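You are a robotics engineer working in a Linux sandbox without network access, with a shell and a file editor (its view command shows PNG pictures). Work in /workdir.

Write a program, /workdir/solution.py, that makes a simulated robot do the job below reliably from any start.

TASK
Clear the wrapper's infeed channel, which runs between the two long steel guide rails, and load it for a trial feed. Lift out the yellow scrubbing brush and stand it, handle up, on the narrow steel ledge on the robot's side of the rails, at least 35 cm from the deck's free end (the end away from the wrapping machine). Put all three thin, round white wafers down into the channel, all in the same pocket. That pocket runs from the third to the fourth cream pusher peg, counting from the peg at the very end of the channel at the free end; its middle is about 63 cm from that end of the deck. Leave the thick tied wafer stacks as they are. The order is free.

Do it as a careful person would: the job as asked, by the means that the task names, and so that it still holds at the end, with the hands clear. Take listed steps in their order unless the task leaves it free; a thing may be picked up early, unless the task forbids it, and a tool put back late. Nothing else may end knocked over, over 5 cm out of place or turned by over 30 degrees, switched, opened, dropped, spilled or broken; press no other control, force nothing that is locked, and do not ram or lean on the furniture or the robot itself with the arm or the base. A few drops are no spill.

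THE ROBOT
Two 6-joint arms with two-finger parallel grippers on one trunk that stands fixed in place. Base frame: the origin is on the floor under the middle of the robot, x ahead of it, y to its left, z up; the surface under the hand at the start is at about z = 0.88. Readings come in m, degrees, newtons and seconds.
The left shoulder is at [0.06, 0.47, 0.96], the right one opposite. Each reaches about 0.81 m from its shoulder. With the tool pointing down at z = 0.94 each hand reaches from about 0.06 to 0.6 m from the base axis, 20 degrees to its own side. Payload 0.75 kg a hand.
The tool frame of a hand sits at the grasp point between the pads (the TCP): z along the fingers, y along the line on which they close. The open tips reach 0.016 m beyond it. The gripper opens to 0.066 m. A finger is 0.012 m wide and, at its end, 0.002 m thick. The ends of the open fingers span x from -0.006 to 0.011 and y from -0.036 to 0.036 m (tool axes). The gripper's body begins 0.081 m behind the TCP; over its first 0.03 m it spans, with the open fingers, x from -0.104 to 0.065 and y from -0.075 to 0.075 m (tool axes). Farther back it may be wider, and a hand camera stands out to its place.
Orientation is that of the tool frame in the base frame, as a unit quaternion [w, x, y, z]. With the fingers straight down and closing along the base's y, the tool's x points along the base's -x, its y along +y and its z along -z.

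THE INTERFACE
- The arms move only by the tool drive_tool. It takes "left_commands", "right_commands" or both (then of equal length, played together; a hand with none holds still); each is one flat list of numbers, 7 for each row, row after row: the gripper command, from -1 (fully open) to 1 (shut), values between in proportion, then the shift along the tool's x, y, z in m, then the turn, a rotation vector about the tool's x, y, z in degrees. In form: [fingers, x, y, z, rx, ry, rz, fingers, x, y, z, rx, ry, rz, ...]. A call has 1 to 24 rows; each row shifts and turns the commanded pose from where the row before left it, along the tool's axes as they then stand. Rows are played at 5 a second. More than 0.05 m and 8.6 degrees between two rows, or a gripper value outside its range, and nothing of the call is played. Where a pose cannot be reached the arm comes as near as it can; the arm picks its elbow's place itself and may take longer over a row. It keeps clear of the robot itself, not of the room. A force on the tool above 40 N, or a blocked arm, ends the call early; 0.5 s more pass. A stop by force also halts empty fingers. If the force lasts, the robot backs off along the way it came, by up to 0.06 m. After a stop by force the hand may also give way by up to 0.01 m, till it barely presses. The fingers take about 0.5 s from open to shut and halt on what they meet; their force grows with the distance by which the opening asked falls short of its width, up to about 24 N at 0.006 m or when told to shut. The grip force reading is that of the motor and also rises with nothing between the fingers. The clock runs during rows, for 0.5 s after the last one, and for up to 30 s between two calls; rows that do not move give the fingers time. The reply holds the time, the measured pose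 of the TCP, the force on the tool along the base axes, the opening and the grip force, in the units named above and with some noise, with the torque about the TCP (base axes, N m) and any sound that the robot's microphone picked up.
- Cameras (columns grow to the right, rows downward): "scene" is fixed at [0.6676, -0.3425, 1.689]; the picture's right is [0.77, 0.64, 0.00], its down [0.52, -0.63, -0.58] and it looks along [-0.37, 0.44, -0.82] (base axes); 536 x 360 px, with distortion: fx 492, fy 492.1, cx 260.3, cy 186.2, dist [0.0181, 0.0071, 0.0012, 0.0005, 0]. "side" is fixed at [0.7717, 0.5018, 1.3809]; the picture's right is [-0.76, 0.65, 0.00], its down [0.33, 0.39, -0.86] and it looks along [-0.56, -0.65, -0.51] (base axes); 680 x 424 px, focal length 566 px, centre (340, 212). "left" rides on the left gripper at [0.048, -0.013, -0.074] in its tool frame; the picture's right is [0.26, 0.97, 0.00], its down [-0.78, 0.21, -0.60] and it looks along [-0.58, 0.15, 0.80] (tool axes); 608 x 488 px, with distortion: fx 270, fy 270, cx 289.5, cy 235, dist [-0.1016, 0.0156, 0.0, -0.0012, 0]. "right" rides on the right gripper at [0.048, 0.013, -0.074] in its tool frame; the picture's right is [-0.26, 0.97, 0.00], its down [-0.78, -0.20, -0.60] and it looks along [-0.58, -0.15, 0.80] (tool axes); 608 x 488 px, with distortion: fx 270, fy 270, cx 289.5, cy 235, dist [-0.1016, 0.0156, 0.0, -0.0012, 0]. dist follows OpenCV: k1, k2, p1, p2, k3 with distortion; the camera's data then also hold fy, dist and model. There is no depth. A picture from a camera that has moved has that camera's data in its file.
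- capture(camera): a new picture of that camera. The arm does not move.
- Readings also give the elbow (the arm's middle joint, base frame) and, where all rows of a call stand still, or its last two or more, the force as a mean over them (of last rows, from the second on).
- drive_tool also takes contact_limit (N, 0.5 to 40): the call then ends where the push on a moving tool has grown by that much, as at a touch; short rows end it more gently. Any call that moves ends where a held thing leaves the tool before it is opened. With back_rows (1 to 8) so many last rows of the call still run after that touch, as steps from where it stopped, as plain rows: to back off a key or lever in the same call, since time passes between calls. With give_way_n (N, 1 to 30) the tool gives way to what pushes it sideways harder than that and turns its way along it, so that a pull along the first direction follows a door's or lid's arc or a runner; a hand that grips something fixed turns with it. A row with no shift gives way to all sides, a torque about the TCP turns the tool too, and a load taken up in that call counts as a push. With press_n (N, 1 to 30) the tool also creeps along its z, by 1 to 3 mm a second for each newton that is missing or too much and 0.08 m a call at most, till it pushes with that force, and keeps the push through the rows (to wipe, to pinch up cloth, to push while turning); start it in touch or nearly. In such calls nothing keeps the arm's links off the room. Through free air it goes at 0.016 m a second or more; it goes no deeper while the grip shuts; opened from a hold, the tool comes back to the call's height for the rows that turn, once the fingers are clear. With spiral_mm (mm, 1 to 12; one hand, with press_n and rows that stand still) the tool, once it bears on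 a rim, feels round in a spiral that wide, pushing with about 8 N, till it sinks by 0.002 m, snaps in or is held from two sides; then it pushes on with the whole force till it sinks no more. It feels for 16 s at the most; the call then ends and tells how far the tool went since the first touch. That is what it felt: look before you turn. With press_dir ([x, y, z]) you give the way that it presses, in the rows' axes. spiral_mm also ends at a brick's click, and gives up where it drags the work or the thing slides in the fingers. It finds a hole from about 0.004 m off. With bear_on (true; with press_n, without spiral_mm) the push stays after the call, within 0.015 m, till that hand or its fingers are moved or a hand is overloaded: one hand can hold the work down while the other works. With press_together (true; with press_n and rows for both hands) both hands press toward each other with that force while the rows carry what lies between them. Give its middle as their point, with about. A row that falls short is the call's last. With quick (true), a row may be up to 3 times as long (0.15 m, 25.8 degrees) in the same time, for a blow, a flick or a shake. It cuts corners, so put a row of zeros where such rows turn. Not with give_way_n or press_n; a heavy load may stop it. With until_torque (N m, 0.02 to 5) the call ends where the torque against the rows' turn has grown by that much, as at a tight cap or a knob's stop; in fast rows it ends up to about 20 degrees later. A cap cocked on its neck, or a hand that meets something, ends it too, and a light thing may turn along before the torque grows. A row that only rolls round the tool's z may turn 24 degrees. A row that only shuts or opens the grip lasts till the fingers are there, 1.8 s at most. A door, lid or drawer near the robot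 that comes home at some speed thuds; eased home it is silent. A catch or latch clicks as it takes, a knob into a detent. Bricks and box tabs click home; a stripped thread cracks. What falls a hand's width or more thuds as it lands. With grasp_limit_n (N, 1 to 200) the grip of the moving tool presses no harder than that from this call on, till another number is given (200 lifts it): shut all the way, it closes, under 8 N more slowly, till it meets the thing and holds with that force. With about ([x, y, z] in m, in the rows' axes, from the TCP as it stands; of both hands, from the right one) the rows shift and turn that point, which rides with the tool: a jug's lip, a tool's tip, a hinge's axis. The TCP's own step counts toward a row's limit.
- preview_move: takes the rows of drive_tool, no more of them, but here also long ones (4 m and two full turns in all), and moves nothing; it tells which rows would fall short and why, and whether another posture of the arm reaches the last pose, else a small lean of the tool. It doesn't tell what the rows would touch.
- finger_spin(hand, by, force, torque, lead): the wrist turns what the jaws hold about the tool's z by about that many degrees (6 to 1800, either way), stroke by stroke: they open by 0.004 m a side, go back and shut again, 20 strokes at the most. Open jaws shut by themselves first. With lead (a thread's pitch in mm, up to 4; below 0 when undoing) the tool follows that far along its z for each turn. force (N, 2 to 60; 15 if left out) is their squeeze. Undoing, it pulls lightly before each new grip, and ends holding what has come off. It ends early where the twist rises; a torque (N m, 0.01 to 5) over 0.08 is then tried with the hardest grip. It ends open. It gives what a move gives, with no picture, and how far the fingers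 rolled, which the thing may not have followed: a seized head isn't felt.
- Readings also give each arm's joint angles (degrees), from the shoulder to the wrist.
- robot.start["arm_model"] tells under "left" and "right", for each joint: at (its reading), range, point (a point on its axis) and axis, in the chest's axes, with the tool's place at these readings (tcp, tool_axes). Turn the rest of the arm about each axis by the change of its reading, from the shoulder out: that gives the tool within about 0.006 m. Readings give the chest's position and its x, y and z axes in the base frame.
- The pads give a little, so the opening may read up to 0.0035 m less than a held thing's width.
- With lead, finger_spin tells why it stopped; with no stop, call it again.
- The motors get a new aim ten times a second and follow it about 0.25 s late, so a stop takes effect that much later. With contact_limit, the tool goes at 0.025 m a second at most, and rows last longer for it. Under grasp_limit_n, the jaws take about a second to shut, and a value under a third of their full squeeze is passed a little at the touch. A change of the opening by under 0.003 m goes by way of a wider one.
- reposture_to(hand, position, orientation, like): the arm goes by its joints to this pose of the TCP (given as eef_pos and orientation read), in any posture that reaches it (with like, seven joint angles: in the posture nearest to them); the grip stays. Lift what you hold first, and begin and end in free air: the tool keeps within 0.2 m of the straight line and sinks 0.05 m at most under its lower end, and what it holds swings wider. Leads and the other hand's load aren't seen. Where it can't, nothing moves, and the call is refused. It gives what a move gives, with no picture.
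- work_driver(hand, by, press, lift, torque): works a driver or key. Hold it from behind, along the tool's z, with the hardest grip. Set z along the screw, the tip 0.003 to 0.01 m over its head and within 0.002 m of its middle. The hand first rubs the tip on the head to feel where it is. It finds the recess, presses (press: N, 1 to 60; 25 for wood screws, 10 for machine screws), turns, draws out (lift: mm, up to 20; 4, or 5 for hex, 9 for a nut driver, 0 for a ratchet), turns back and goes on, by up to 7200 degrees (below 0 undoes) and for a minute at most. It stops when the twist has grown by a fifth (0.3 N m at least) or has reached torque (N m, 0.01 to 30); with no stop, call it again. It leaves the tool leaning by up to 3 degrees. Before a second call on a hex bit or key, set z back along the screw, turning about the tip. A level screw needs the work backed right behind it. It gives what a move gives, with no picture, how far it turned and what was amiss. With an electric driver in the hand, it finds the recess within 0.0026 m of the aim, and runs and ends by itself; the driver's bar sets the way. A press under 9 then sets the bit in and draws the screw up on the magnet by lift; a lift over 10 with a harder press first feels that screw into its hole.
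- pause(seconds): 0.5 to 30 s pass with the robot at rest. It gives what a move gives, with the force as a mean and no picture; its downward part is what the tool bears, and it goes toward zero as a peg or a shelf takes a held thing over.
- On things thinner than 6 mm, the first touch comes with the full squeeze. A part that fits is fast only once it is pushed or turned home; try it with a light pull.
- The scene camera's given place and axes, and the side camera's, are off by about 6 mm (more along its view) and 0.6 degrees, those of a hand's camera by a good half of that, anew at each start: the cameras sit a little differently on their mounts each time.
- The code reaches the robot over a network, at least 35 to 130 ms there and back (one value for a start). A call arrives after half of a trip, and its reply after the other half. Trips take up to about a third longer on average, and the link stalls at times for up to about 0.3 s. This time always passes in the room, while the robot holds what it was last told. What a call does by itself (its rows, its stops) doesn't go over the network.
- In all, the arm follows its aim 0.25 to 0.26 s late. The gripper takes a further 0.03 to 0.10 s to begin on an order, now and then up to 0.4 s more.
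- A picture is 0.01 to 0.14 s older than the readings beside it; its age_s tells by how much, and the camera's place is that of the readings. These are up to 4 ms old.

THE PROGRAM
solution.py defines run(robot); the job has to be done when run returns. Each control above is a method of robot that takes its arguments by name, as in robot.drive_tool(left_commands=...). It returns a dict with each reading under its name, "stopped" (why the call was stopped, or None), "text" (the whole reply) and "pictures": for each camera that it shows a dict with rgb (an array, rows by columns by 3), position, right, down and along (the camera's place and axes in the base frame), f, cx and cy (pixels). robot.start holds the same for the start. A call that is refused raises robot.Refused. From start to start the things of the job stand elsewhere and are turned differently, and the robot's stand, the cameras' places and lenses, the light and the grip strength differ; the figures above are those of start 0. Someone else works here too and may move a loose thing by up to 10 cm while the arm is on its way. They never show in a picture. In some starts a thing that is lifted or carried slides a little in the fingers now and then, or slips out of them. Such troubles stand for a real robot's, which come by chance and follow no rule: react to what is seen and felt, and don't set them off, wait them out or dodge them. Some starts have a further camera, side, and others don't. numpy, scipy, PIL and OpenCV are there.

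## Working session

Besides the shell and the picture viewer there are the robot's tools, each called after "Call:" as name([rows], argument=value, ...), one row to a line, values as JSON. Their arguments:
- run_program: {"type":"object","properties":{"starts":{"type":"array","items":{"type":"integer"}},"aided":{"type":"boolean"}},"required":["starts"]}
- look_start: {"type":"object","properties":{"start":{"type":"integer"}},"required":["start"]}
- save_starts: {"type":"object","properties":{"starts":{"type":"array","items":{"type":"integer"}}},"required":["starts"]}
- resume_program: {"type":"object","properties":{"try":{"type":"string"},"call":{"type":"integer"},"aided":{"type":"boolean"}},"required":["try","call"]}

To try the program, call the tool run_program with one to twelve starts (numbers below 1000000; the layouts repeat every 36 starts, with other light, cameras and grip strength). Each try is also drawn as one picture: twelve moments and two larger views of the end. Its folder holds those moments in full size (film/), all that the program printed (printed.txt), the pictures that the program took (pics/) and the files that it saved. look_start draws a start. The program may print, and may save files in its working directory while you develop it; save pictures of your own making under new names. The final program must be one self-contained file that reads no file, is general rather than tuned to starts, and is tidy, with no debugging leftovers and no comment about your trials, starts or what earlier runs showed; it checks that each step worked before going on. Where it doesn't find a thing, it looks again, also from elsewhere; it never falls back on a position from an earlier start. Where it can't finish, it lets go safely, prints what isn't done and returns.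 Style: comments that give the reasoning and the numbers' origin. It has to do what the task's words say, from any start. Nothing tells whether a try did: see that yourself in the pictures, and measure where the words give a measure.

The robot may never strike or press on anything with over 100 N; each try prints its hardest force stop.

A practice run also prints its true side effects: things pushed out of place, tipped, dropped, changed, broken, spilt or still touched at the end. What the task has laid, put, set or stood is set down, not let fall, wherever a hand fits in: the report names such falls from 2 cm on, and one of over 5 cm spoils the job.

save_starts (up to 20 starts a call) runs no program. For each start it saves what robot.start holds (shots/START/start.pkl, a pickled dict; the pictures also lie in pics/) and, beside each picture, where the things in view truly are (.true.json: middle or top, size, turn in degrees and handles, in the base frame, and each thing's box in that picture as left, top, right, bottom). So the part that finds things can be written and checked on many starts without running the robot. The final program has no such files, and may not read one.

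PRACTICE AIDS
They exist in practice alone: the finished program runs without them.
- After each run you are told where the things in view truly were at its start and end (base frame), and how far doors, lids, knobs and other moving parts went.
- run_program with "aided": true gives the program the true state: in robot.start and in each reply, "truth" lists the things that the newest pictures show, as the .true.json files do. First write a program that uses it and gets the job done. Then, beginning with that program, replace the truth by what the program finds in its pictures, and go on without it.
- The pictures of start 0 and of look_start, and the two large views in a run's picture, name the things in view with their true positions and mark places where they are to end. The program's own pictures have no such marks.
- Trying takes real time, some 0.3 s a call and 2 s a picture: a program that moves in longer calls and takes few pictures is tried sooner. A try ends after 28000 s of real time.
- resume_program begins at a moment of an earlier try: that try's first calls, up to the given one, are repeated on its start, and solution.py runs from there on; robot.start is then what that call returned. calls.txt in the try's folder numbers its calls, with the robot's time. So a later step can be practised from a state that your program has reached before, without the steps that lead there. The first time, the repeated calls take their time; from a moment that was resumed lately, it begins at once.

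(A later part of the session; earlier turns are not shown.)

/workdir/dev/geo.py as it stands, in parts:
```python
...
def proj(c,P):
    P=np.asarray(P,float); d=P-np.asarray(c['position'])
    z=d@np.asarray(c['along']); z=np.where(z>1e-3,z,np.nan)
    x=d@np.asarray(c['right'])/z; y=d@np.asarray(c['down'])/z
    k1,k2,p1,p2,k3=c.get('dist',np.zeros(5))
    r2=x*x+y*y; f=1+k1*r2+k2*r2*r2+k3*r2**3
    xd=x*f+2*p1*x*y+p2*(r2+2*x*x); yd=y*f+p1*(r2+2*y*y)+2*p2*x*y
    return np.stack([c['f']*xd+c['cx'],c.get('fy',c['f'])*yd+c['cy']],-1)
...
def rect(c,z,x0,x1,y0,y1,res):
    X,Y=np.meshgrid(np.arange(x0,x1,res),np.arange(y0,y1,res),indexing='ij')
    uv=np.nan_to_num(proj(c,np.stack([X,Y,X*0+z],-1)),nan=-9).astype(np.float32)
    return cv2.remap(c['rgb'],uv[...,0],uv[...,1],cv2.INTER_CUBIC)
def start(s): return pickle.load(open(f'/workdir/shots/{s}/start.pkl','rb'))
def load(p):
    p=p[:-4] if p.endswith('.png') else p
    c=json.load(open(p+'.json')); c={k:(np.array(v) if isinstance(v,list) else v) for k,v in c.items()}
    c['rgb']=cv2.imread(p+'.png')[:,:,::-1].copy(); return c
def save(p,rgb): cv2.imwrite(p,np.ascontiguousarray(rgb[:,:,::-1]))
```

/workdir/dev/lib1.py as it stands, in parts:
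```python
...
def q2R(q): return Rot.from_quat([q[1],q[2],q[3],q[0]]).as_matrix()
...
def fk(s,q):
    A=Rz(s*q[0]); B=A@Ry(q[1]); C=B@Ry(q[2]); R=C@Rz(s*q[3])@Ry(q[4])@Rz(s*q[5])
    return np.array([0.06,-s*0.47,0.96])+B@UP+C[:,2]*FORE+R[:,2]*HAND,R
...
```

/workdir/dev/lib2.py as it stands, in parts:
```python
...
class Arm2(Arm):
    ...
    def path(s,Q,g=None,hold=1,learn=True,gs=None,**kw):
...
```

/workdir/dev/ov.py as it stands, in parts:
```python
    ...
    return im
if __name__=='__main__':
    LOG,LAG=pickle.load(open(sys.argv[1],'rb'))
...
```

View /workdir/pics/a.png

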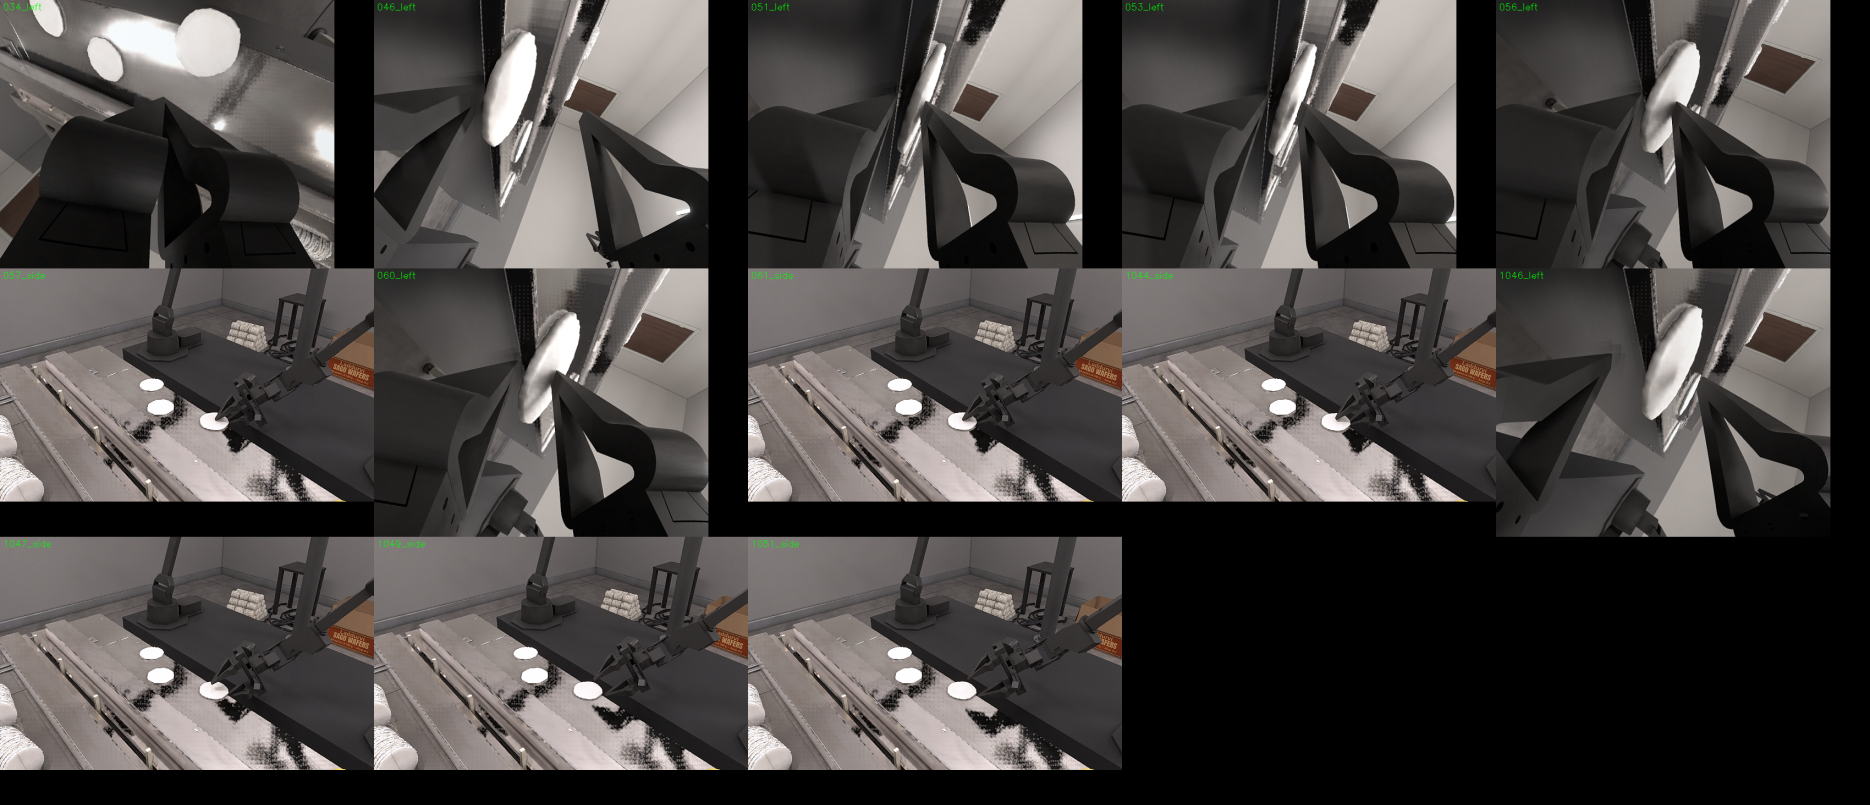

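```bash
cd /workdir; cat > dev/prof.py <<'E'
import sys; sys.path.insert(0,'dev')
from lib1 import *; from geo import *
LOG,LAG=pickle.load(open('runs/006_start0/log.pkl','rb'))
CAL={'left':([0.99,-0.36,0.18,-3.34,0.8,2.44],[0.24,-0.16,-0.05],[-3.78,2.69,7.16]),'right':([0.32,-0.04,0.05,-0.46,-0.32,2.86],[-0.12,-0.17,0.01],[-4.83,0.97,4.1])}
def fix(l):
    o,r,t=CAL[l['arm']]; s=1 if l['arm']=='right' else -1; p,R=fk(s,l['q']+o); c=dict(l['pic']); C=Rot.from_rotvec(r,degrees=True).as_matrix()
    c['position']=p+R@(l['R'].T@(c['position']-l['p'])+np.array(t)*1e-3)
    for k in('right','down','along'): c[k]=R@C@l['R'].T@c[k]
    return c
if __name__=='__main__':
  mask={a:cv2.dilate((np.percentile([l['pic']['rgb'].max(2) for l in LOG if l['arm']==a],70,axis=0)<85).astype(np.uint8),np.ones((9,9))) for a in CAL}
  out=[]
  for z in(0.88,0.925):
    S=[]
    for l in LOG:
        c=fix(l); c['rgb']=np.where(mask[l['arm']][...,None],0,np.maximum(c['rgb'],1)).astype(np.uint8)
        im=rect(c,z,0.55-0.32,0.55+0.16-1e-6,0.0275-0.68,0.0275+0.42-1e-6,0.001)[...,1].astype(np.float32); im[cv2.erode(im,np.ones((5,5)))==0]=np.nan; S.append(im)
    M=np.nan_to_num(np.nanmedian(S,0)).astype(np.uint8); M=np.dstack([M]*3)
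    M=cv2.resize(M,None,fx=1.6,fy=1.6,interpolation=cv2.INTER_CUBIC)
    for k in range(-30,16,2): y=int((320+k*10)*1.6); M[y,:12]=(0,255,0); cv2.putText(M,str(k*10),(14,y+4),0,0.4,(0,255,0),1)
    for k in range(-6,5): x=int((680+k*100)*1.6); M[:14,x]=(0,255,0); cv2.putText(M,str(k*100),(x+2,14),0,0.4,(0,255,0),1)
    out.append(M if z<0.9 else M[280:720])
  save('pics/a.png',np.vstack(out))
E
python3 dev/prof.py 2>/dev/null
python3 - <<'E'
import sys; sys.path.insert(0,'dev')
from geo import *
np.set_printoptions(precision=1,suppress=True,linewidth=200)
out=[]
for a in('left','right'):
    S=np.array([start(s)['pictures'][a]['rgb'].max(2) for s in range(36)]); F=(S<75).mean(0)
    out.append(np.dstack([(F*255).astype(np.uint8)]*3))
    print(a,[(round(start(s)['pictures'][a]['f']),round(start(s)['pictures'][a]['cx']),round(start(s)['pictures'][a]['cy']),start(s)['pictures'][a]['rgb'].shape[1]) for s in range(0,36,6)])
save('pics/b.png',np.hstack(out))
E
```

```text
left [(270, 290, 235, 608), (270, 290, 235, 608), (270, 290, 235, 608), (270, 290, 235, 608), (270, 290, 235, 608), (270, 290, 235, 608)]
right [(270, 290, 235, 608), (270, 290, 235, 608), (270, 290, 235, 608), (270, 290, 235, 608), (270, 290, 235, 608), (270, 290, 235, 608)]
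```

View /workdir/pics/a.png

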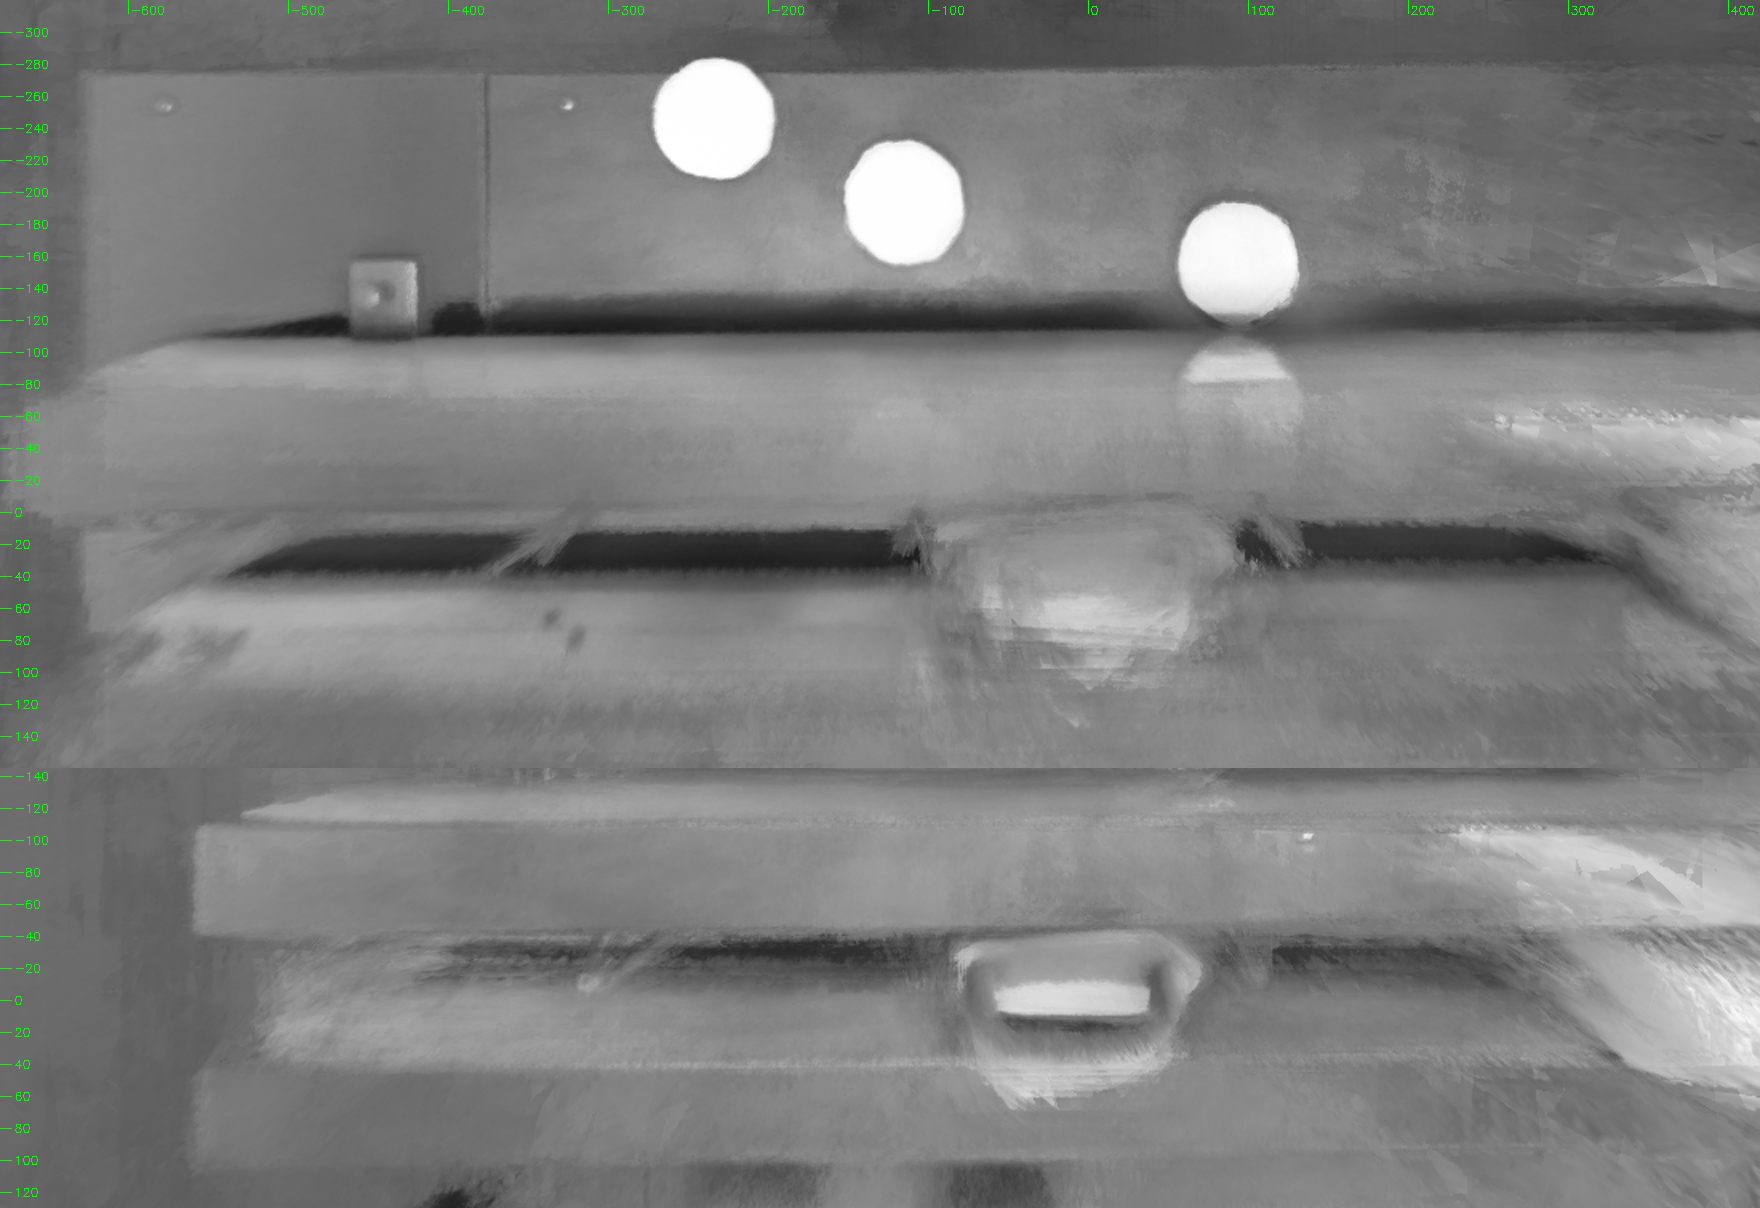

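View /workdir/pics/b.png

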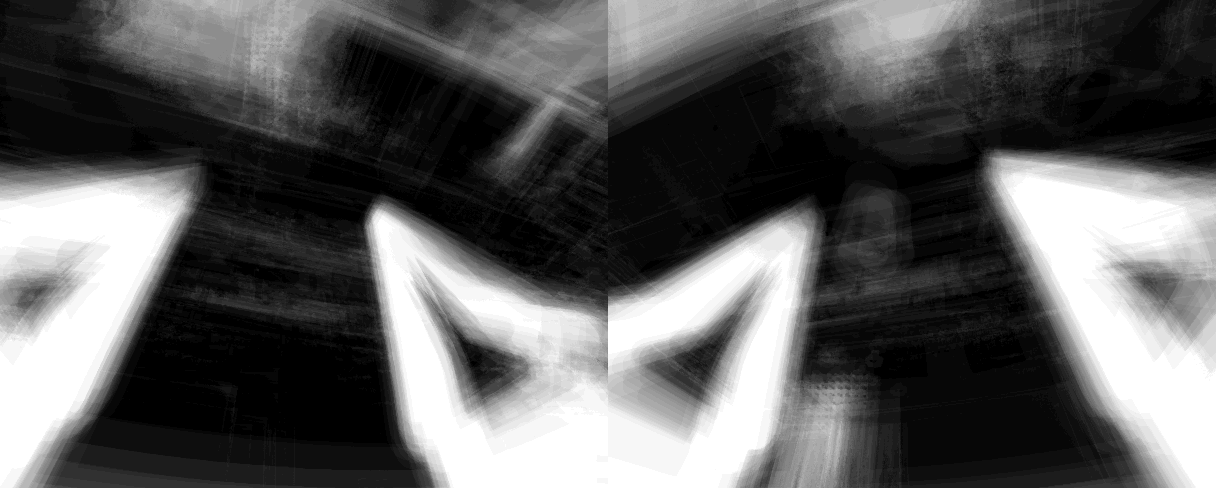

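```bash
cd /workdir; cat > dev/tips.py <<'E'
import sys; sys.path.insert(0,'dev')
from lib1 import *; from geo import *
from scipy.optimize import least_squares
from scipy.ndimage import map_coordinates
V=[]
for s in range(36):
    d=start(s)
    for a in('left','right'):
        c=dict(d['pictures'][a]); R=q2R(d[a+'_orientation']); c['position']=R.T@(c['position']-d[a+'_eef_pos'])
        for k in('right','down','along'): c[k]=R.T@c[k]
        c['g']=cv2.GaussianBlur(np.log(c['rgb'].max(2)+10.).astype(np.float32),(0,0),0.8); c['arm']=a; V.append(c)
for a in(0,1): print(np.mean([v['position'] for v in V[a::2]],0),np.mean([v['along'] for v in V[a::2]],0),np.mean([v['right'] for v in V[a::2]],0))
T=np.array([[0.011,0.045,-0.008],[0.009,0.034,0.016],[-0.003,0.034,0.016],[-0.008,0.034,-0.025]])
def pts(T):
    P=[];D=[]
    for sy in(1,-1):
        for (a,b),n in zip(((0,1),(1,2),(2,3)),(8,3,10)):
            for t in np.linspace(.15,.85,n): P.append((T[a]+(T[b]-T[a])*t)*[1,sy,1]); D.append((T[b]-T[a])*[1,sy,1]*sy)
    return np.array(P),np.array(D)
def normals(c,P,D):
    u=proj(c,P); t=proj(c,P+D*.01)-u; t/=np.linalg.norm(t,axis=1)[:,None]; return u,np.c_[-t[:,1],t[:,0]]
def measure(c,T,t0):
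    P,D=pts(T); u,n=normals(c,P-t0,D); k=np.arange(-4,4.1,.5)
    S=map_coordinates(c['g'],[u[:,1,None]+n[:,1,None]*k,u[:,0,None]+n[:,0,None]*k],order=1); G=S[:,2:]-S[:,:-2]; i=G.argmax(1)
    return u+n*k[1:-1][i][:,None],n,G.max(1)>0.15
def coarse(c,T):
    P,D=pts(T); u,n=normals(c,P,D); g=np.arange(-.009,.0091,.001); G=np.array(np.meshgrid(g,g,g)).reshape(3,-1).T
    U=proj(c,P[None]-G[:,None]); f=lambda U:map_coordinates(c['g'],[U[...,1],U[...,0]],order=1)
    return G[np.clip(f(U+2.5*n)-f(U-2.5*n),-.3,.6).mean(1).argmax()]
ts=np.array([coarse(c,T) for c in V])
for it in range(4):
    M=[measure(c,T,t) for c,t in zip(V,ts)]
    def mk(x): return np.array([[0.011,x[0],-0.008],[x[1],x[2],0.016],[x[3],x[4],0.016],[x[5],x[6],-0.025]])
    def res(x):
        P,_=pts(mk(x)); t=x[7:].reshape(-1,3)
        return np.r_[np.concatenate([((proj(c,P-tt)-m[0])*m[1]).sum(1)*m[2] for c,tt,m in zip(V,t,M)]),t.ravel()/0.003]
    r=least_squares(res,np.r_[T[0,1],T[1,:2],T[2,:2],T[3,:2],ts.ravel()],loss='soft_l1',x_scale=1e-3,max_nfev=8); T=mk(r.x); ts=r.x[7:].reshape(-1,3)
    print(T.round(4).tolist(),np.median(np.abs(r.fun[:-216])).round(2),ts[::2].mean(0)*1e3,ts[1::2].mean(0)*1e3,ts.std(0)*1e3)
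    if it==0: ts=np.array([coarse(c,T) for c in V])
print(ts[:2]*1e3); print(np.abs(ts).max(0)*1e3)
ims=[]
for c,t in list(zip(V,ts))[:4]:
    im=cv2.resize(c['rgb'][120:360,100:500],None,fx=2,fy=2)
    for u in proj(c,pts(T)[0]-t): cv2.circle(im,(int((u[0]-99.5)*2),int((u[1]-119.5)*2)),2,(0,255,0),-1)
    ims.append(im)
save('pics/a.png',np.vstack([np.hstack(ims[:2])]))
c=V[0]
for u in((520,293),(560,300),(605,305),(430,470)):
    r=ray(c,[u])[0]; o=c['position']+ts[0]; print(u,[(o+r*(x-o[0])/r[0]).round(3) for x in(0.012,0.016)])
E
time python3 dev/tips.py
```

```text
[ 0.0487 -0.0129 -0.0733] [-0.5769  0.1529  0.8024] [ 0.2561  0.9667 -0.0001]
[ 0.0485  0.013  -0.0737] [-0.5768 -0.1529  0.8025] [-0.2563  0.9666  0.    ]
[[0.011, 0.048, -0.008], [0.0082, 0.033, 0.016], [-0.0018, 0.0328, 0.016], [-0.0141, 0.0359, -0.025]] 0.2 [-0.0575  0.062  -0.5756] [-1.7936 -0.4425  0.64  ] [3.1583 2.4101 3.6284]
[[0.011, 0.0488, -0.008], [0.0078, 0.0332, 0.016], [-0.0025, 0.0331, 0.016], [-0.0171, 0.0371, -0.025]] 0.22 [-0.1158 -0.0551 -1.7409] [-2.0316 -0.3483  0.1735] [3.1887 2.4107 3.8484]
[[0.011, 0.0472, -0.008], [0.0073, 0.033, 0.016], [-0.0029, 0.0329, 0.016], [-0.0174, 0.0369, -0.025]] 0.12 [-0.7865  0.0222 -1.3415] [-2.6712 -0.4142  0.5567] [3.1608 2.4023 3.8386]
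[[0.011, 0.0475, -0.008], [0.0074, 0.033, 0.016], [-0.0028, 0.0329, 0.016], [-0.0174, 0.0369, -0.025]] 0.08 [-0.6893  0.0252 -1.3003] [-2.5754 -0.4158  0.5671] [3.1548 2.4046 3.8339]
[[-5.7175  0.2147  2.7375]
 [-6.0526 -0.883   3.505 ]]
[ 8.2335  7.0802 10.7114]
(520, 293) [array([ 0.012,  0.055, -0.03 ]), array([ 0.016,  0.047, -0.035])]
(560, 300) [array([ 0.012,  0.071, -0.03 ]), array([ 0.016,  0.061, -0.035])]
(605, 305) [array([ 0.012,  0.094, -0.028]), array([ 0.016,  0.081, -0.033])]
(430, 470) [array([ 0.012,  0.012, -0.065]), array([ 0.016,  0.009, -0.066])]
real	0m22.063s
user	0m25.209s
sys	0m1.182s
```

View /workdir/pics/a.png

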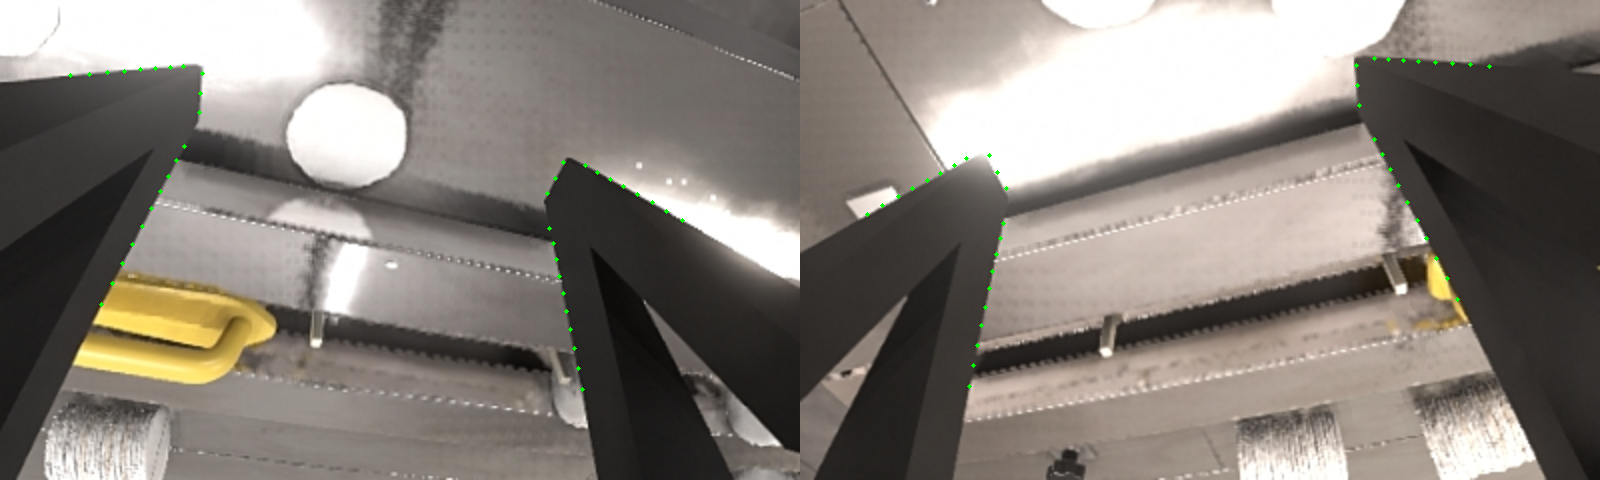

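```bash
cd /workdir; ls -la . dev runs | head -80; cat dev/lib1.py dev/lib2.py
```

```text
.:
total 40
drwxr-xr-x  7 agent agent  4096 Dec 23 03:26 .
drwxr-xr-x 22 root  root   4096 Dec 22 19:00 ..
drwxr-xr-x  2 agent agent  4096 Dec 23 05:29 dev
drwxr-xr-x  2 agent agent  4096 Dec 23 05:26 pics
drwxr-xr-x  9 agent agent  4096 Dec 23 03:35 runs
drwxr-xr-x 38 agent agent  4096 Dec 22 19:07 shots
-rw-r--r--  1 agent agent 10777 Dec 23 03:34 solution.py
drwxr-xr-x  3 agent agent  4096 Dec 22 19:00 start0

dev:
total 92
drwxr-xr-x 2 agent agent 4096 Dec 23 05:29 .
drwxr-xr-x 7 agent agent 4096 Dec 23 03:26 ..
-rw-r--r-- 1 agent agent 2908 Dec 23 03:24 cal.py
-rw-r--r-- 1 agent agent  888 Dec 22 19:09 e1.py
-rw-r--r-- 1 agent agent  650 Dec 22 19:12 e2.py
-rw-r--r-- 1 agent agent 1305 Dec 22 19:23 e3.py
-rw-r--r-- 1 agent agent 3066 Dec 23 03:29 e4.py
-rw-r--r-- 1 agent agent 2904 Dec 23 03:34 e5.py
-rw-r--r-- 1 agent agent 1518 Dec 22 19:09 geo.py
-rw-r--r-- 1 agent agent  646 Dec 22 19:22 kin.py
-rw-r--r-- 1 agent agent  900 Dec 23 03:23 lag.py
-rw-r--r-- 1 agent agent 1100 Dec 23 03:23 lag2.py
-rw-r--r-- 1 agent agent 2051 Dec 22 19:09 lib0.py
-rw-r--r-- 1 agent agent 3996 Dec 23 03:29 lib1.py
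-rw-r--r-- 1 agent agent 3877 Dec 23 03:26 lib2.py
-rw-r--r-- 1 agent agent  404 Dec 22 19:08 mont.py
-rw-r--r-- 1 agent agent  908 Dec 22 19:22 offs.json
-rw-r--r-- 1 agent agent  988 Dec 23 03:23 ov.py
-rw-r--r-- 1 agent agent 1578 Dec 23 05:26 prof.py
-rwxr-xr-x 1 agent agent  101 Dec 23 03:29 show.sh
-rw-r--r-- 1 agent agent  945 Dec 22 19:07 summ.py
-rw-r--r-- 1 agent agent  600 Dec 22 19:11 tile.py
-rw-r--r-- 1 agent agent 2907 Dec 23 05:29 tips.py

runs:
total 36
drwxr-xr-x 9 agent agent 4096 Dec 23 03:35 .
drwxr-xr-x 7 agent agent 4096 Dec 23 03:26 ..
drwxr-xr-x 4 agent agent 4096 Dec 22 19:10 004_start0
drwxr-xr-x 4 agent agent 4096 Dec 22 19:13 005_start0
drwxr-xr-x 4 agent agent 4096 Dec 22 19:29 006_start0
drwxr-xr-x 4 agent agent 4096 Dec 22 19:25 006_start6
drwxr-xr-x 4 agent agent 4096 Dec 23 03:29 007_start0
drwxr-xr-x 4 agent agent 4096 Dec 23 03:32 008_start0
drwxr-xr-x 4 agent agent 4096 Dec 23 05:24 009_start0
import numpy as np, cv2, os, sys, time, pickle
from scipy.spatial.transform import Rotation as Rot
np.set_printoptions(precision=4,suppress=True,linewidth=200)
def Rz(a):
    c,s=np.cos(np.radians(a)),np.sin(np.radians(a)); return np.array([[c,-s,0],[s,c,0],[0,0,1.]])
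def Ry(a):
    c,s=np.cos(np.radians(a)),np.sin(np.radians(a)); return np.array([[c,0,s],[0,1.,0],[-s,0,c]])
def Rx(a):
    c,s=np.cos(np.radians(a)),np.sin(np.radians(a)); return np.array([[1.,0,0],[0,c,-s],[0,s,c]])
DOWN=np.diag([-1.,1.,-1.])
def q2R(q): return Rot.from_quat([q[1],q[2],q[3],q[0]]).as_matrix()
def R2q(R):
    q=Rot.from_matrix(R).as_quat(); return [float(q[3]),float(q[0]),float(q[1]),float(q[2])]
UP=np.array([0.06,0,0.3]); FORE=0.3; HAND=0.1997
LO=np.array([-175,-104,2,-175,-105,-175.]); HI=np.array([175,70,178,175,126,175.])
def fk(s,q):
    A=Rz(s*q[0]); B=A@Ry(q[1]); C=B@Ry(q[2]); R=C@Rz(s*q[3])@Ry(q[4])@Rz(s*q[5])
    return np.array([0.06,-s*0.47,0.96])+B@UP+C[:,2]*FORE+R[:,2]*HAND,R
def ik(s,p,R,near=None):
    w=np.asarray(p)-R[:,2]*HAND-[0.06,-s*0.47,0.96]
    az=np.degrees(np.arctan2(w[1],w[0])); r=np.hypot(w[0],w[1]); D=np.linalg.norm(w); U=np.hypot(0.06,0.3); o=np.degrees(np.arctan2(0.06,0.3))
    c=(D*D-U*U-FORE*FORE)/(2*U*FORE)
    if abs(c)>0.995: return None
    e=np.arccos(c); a=np.degrees(np.arctan2(r,w[2])-np.arctan2(FORE*np.sin(e),U+FORE*np.cos(e)))
    q2=a-o; q3=np.degrees(e)+o
    M=(Rz(az)@Ry(q2+q3)).T@R
    b=np.degrees(np.arccos(np.clip(M[2,2],-1,1))); a4=np.degrees(np.arctan2(M[1,2],M[0,2])); a6=np.degrees(np.arctan2(M[2,1],-M[2,0]))
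    wrap=lambda x:(x+180)%360-180
    S=[np.array([s*az,q2,q3,s*a4,b,s*a6]),np.array([s*az,q2,q3,wrap(s*a4+180),-b,wrap(s*a6+180)])]
    q=S[0]
    return q if np.all(q>LO+2) and np.all(q<HI-2) else None
LOG=[]
class Arm:
    def __init__(s,robot,name):
        s.robot=robot; s.n=name; s.s=1 if name=='right' else -1; s.upd(robot.start); s.cp=s.p.copy(); s.cR=s.R.copy(); s.g=-1.; s.qc=s.q.copy()
    def upd(s,r):
        s.r=r; s.p=np.array(r[s.n+'_eef_pos']); s.R=q2R(r[s.n+'_orientation']); s.F=np.array(r[s.n+'_contact_force']); s.w=r[s.n+'_grip_width']; s.q=np.delete(r[s.n+'_joint angles'],2)
    def play(s,poses,hold=0,g=None,**kw):
        if g is not None: s.g=g
        rows=[]
        for p,R in poses:
            rv=Rot.from_matrix(s.cR.T@R).as_rotvec(degrees=True)
            rows.append([s.g,*(s.cR.T@(p-s.cp)),*rv]); s.cp,s.cR=np.array(p,float),R
        rows+=[[s.g,0,0,0,0,0,0]]*hold
        for i in range(0,len(rows),24):
            r=s.robot.drive_tool(**{s.n+'_commands':[float(v) for row in rows[i:i+24] for v in row]},**kw); s.upd(r)
            if r['stopped']: print('STOP',r['stopped']); s.cp=s.p.copy(); s.cR=s.R.copy(); break
        q=ik(s.s,s.cp,s.cR,s.q); s.qc=s.q if q is None else q
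        return r
    def goq(s,q,**kw):
        n=1
        while True:
            P=[fk(s.s,s.qc+(q-s.qc)*i/n) for i in range(n+1)]
            if all(np.linalg.norm(a[0]-b[0])<0.04 and Rot.from_matrix(a[1].T@b[1]).magnitude()<np.radians(8) for a,b in zip(P,P[1:])): break
            n+=1
        return s.play(P[1:],**kw)
    def go(s,p,R=None,step=0.03,turn=8.,tag=None,**kw):
        R=s.cR if R is None else R; p=np.array(p,float)
        rv=Rot.from_matrix(s.cR.T@R).as_rotvec(degrees=True); d=p-s.cp
        n=int(max(1,np.ceil(np.linalg.norm(d)/step),np.ceil(np.linalg.norm(rv)/turn)))
        r=s.play([(s.cp+d*i/n,s.cR@Rot.from_rotvec(rv*i/n,degrees=True).as_matrix()) for i in range(1,n+1)],**kw)
        if tag is not None: s.show(tag)
        return r
    def show(s,tag=''):
        e=Rot.from_matrix(s.R@s.cR.T).as_rotvec(degrees=True)
        print(tag,s.n[0],s.r['clock'],s.p,'err',np.round((s.p-s.cp)*1e3,1),np.round(e,1),'F',s.F,'w',s.w,s.r[s.n+'_grasp_force'])
    def snap(s,cam=None):
        r=s.robot.capture(camera=cam or s.n); c=r['pictures'][cam or s.n]
        LOG.append(dict(arm=s.n,cam=cam or s.n,q=s.q,qc=s.qc,p=s.p,R=s.R,F=s.F,w=s.w,pic=c,truth=r.get('truth'))); return c
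exec_=None
def unit(v): v=np.asarray(v,float); return v/np.linalg.norm(v)
def frame(z,y):
    z=unit(z); y=unit(y-z*(z@np.asarray(y,float))); return np.c_[np.cross(y,z),y,z]
def aim(az,pitch): return Rz(az)@Ry(pitch)@np.array([1.,0,0])
def levers(s,q):
    B=Ry(q[1])@UP; C=Ry(q[1]+q[2]); H=(C@Rz(s*q[3])@Ry(q[4]))[0,2]*0.07
    return np.array([0,B[0]*1.5+C[0,2]*FORE+H,C[0,2]*FORE+H,0,0,0])
SAG=np.array([0,-2.0,-1.4,0,0,0]); DB0=np.array([.15,.5,.0,.19,.19,.22]); DB1=np.array([0,1.0,1.5,0,0,0])
TR=[]
class Arm2(Arm):
    def __init__(s,robot,name,off=np.zeros(6)):
        s.off=np.array(off,float); Arm.__init__(s,robot,name); s.resync(); s.qt=s.q.copy()
    def resync(s):
        s.bias=np.zeros(6); s.b=np.zeros(6); s.qc=s.q+s.lag(s.q,s.b); s.cp,s.cR=fk(s.s,s.qc); s.qt=s.q.copy()
    def lag(s,q,b):
        L=levers(s.s,q); return SAG*L+s.bias+b*(DB0+DB1*np.abs(L))
    def true(s): return fk(s.s,s.q+s.off)
    def goal(s): return fk(s.s,s.qt+s.off)
    def ikq(s,p,R,near=None):
        q=ik(s.s,p,R,s.qt+s.off if near is None else near); return None if q is None else q-s.off
    def path(s,Q,g=None,hold=1,learn=True,gs=None,**kw):
        q0=s.q.copy(); rows=[]
        if g is not None: s.g=g
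        for i,q in enumerate(Q):
            s.b=np.clip(s.b+(q-s.qt)*10,-1,1); s.qt=q; qc=q+s.lag(q,s.b)
            if gs is not None: s.g=gs[i]
            n=1
            while True:
                P=[fk(s.s,s.qc+(qc-s.qc)*k/n) for k in range(n+1)]
                if all(np.linalg.norm(a[0]-b[0])<0.049 and Rot.from_matrix(a[1].T@b[1]).magnitude()<np.radians(8.5) for a,b in zip(P,P[1:])): break
                n+=1
            for a,b in zip(P,P[1:]): rows.append([s.g,*(a[1].T@(b[0]-a[0])),*Rot.from_matrix(a[1].T@b[1]).as_rotvec(degrees=True)])
            s.qc=qc
        rows+=[[s.g,0,0,0,0,0,0]]*hold
        for i in range(0,len(rows),24):
            r=s.robot.drive_tool(**{s.n+'_commands':[float(v) for row in rows[i:i+24] for v in row]},**kw); s.upd(r)
            if r['stopped']: print('STOP',r['stopped'],r['text'][:300]); s.resync(); return r
        TR.append(dict(s=s.s,q0=q0,q=s.q,qc=s.qc,qt=s.qt,b=s.b,F=s.F,M=r[s.n+'_moment'],learn=learn))
        if learn:
            m=(np.abs(s.q-q0)>0.25)&(np.abs(s.b)>0.99); s.bias=s.bias+m*0.6*(s.qt-s.q)
        return r
    def joint(s,q,**kw):
        n=1
        while True:
            Q=[s.qt+(q-s.qt)*i/n for i in range(n+1)]; P=[fk(s.s,x) for x in Q]
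            if all(np.linalg.norm(a[0]-b[0])<0.035 and Rot.from_matrix(a[1].T@b[1]).magnitude()<np.radians(7.5) for a,b in zip(P,P[1:])): break
            n+=1
        return s.path(Q[1:],**kw)
    def line(s,p,R=None,step=0.025,turn=7.,g1=None,**kw):
        p0,R0=s.goal(); R=R0 if R is None else R; p=np.array(p,float)
        rv=Rot.from_matrix(R0.T@R).as_rotvec(degrees=True)
        n=int(max(1,np.ceil(np.linalg.norm(p-p0)/step),np.ceil(np.linalg.norm(rv)/turn))); Q=[]; q=s.qt
        for i in range(1,n+1):
            q=s.ikq(p0+(p-p0)*i/n,R0@Rot.from_rotvec(rv*i/n,degrees=True).as_matrix(),q+s.off); assert q is not None,('ik',p,i,n); Q.append(q)
        return s.path(Q,gs=None if g1 is None else np.linspace(s.g,g1,n+1)[1:],**kw)
    def settle(s,tol=0.0015):
        for i in range(4):
            if np.linalg.norm(s.true()[0]-s.goal()[0])<tol: break
            e=s.qt-s.q; s.b=np.where(np.abs(e)>0.12,np.sign(e),s.b)
            if i: s.bias=s.bias+e*0.4
            s.path([s.qt])
    def grip(s,g,**kw): return s.path([s.qt],g=g,hold=3,learn=False,**kw)
    def show(s,tag=''):
        p,R=s.true(); gp,gR=s.goal()
        print(tag,s.n[0],s.r['clock'],p,'err',np.round((p-gp)*1e3,1),np.round(Rot.from_matrix(R@gR.T).as_rotvec(degrees=True),1),'F',s.F,'w',s.w,s.r[s.n+'_grasp_force'],np.round(s.q),s.r.get('sound',''))
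def things(r,name): return [(t['centre'],t['yaw'],t['tilt']) for t in r['truth'] if t['name']==name]
```

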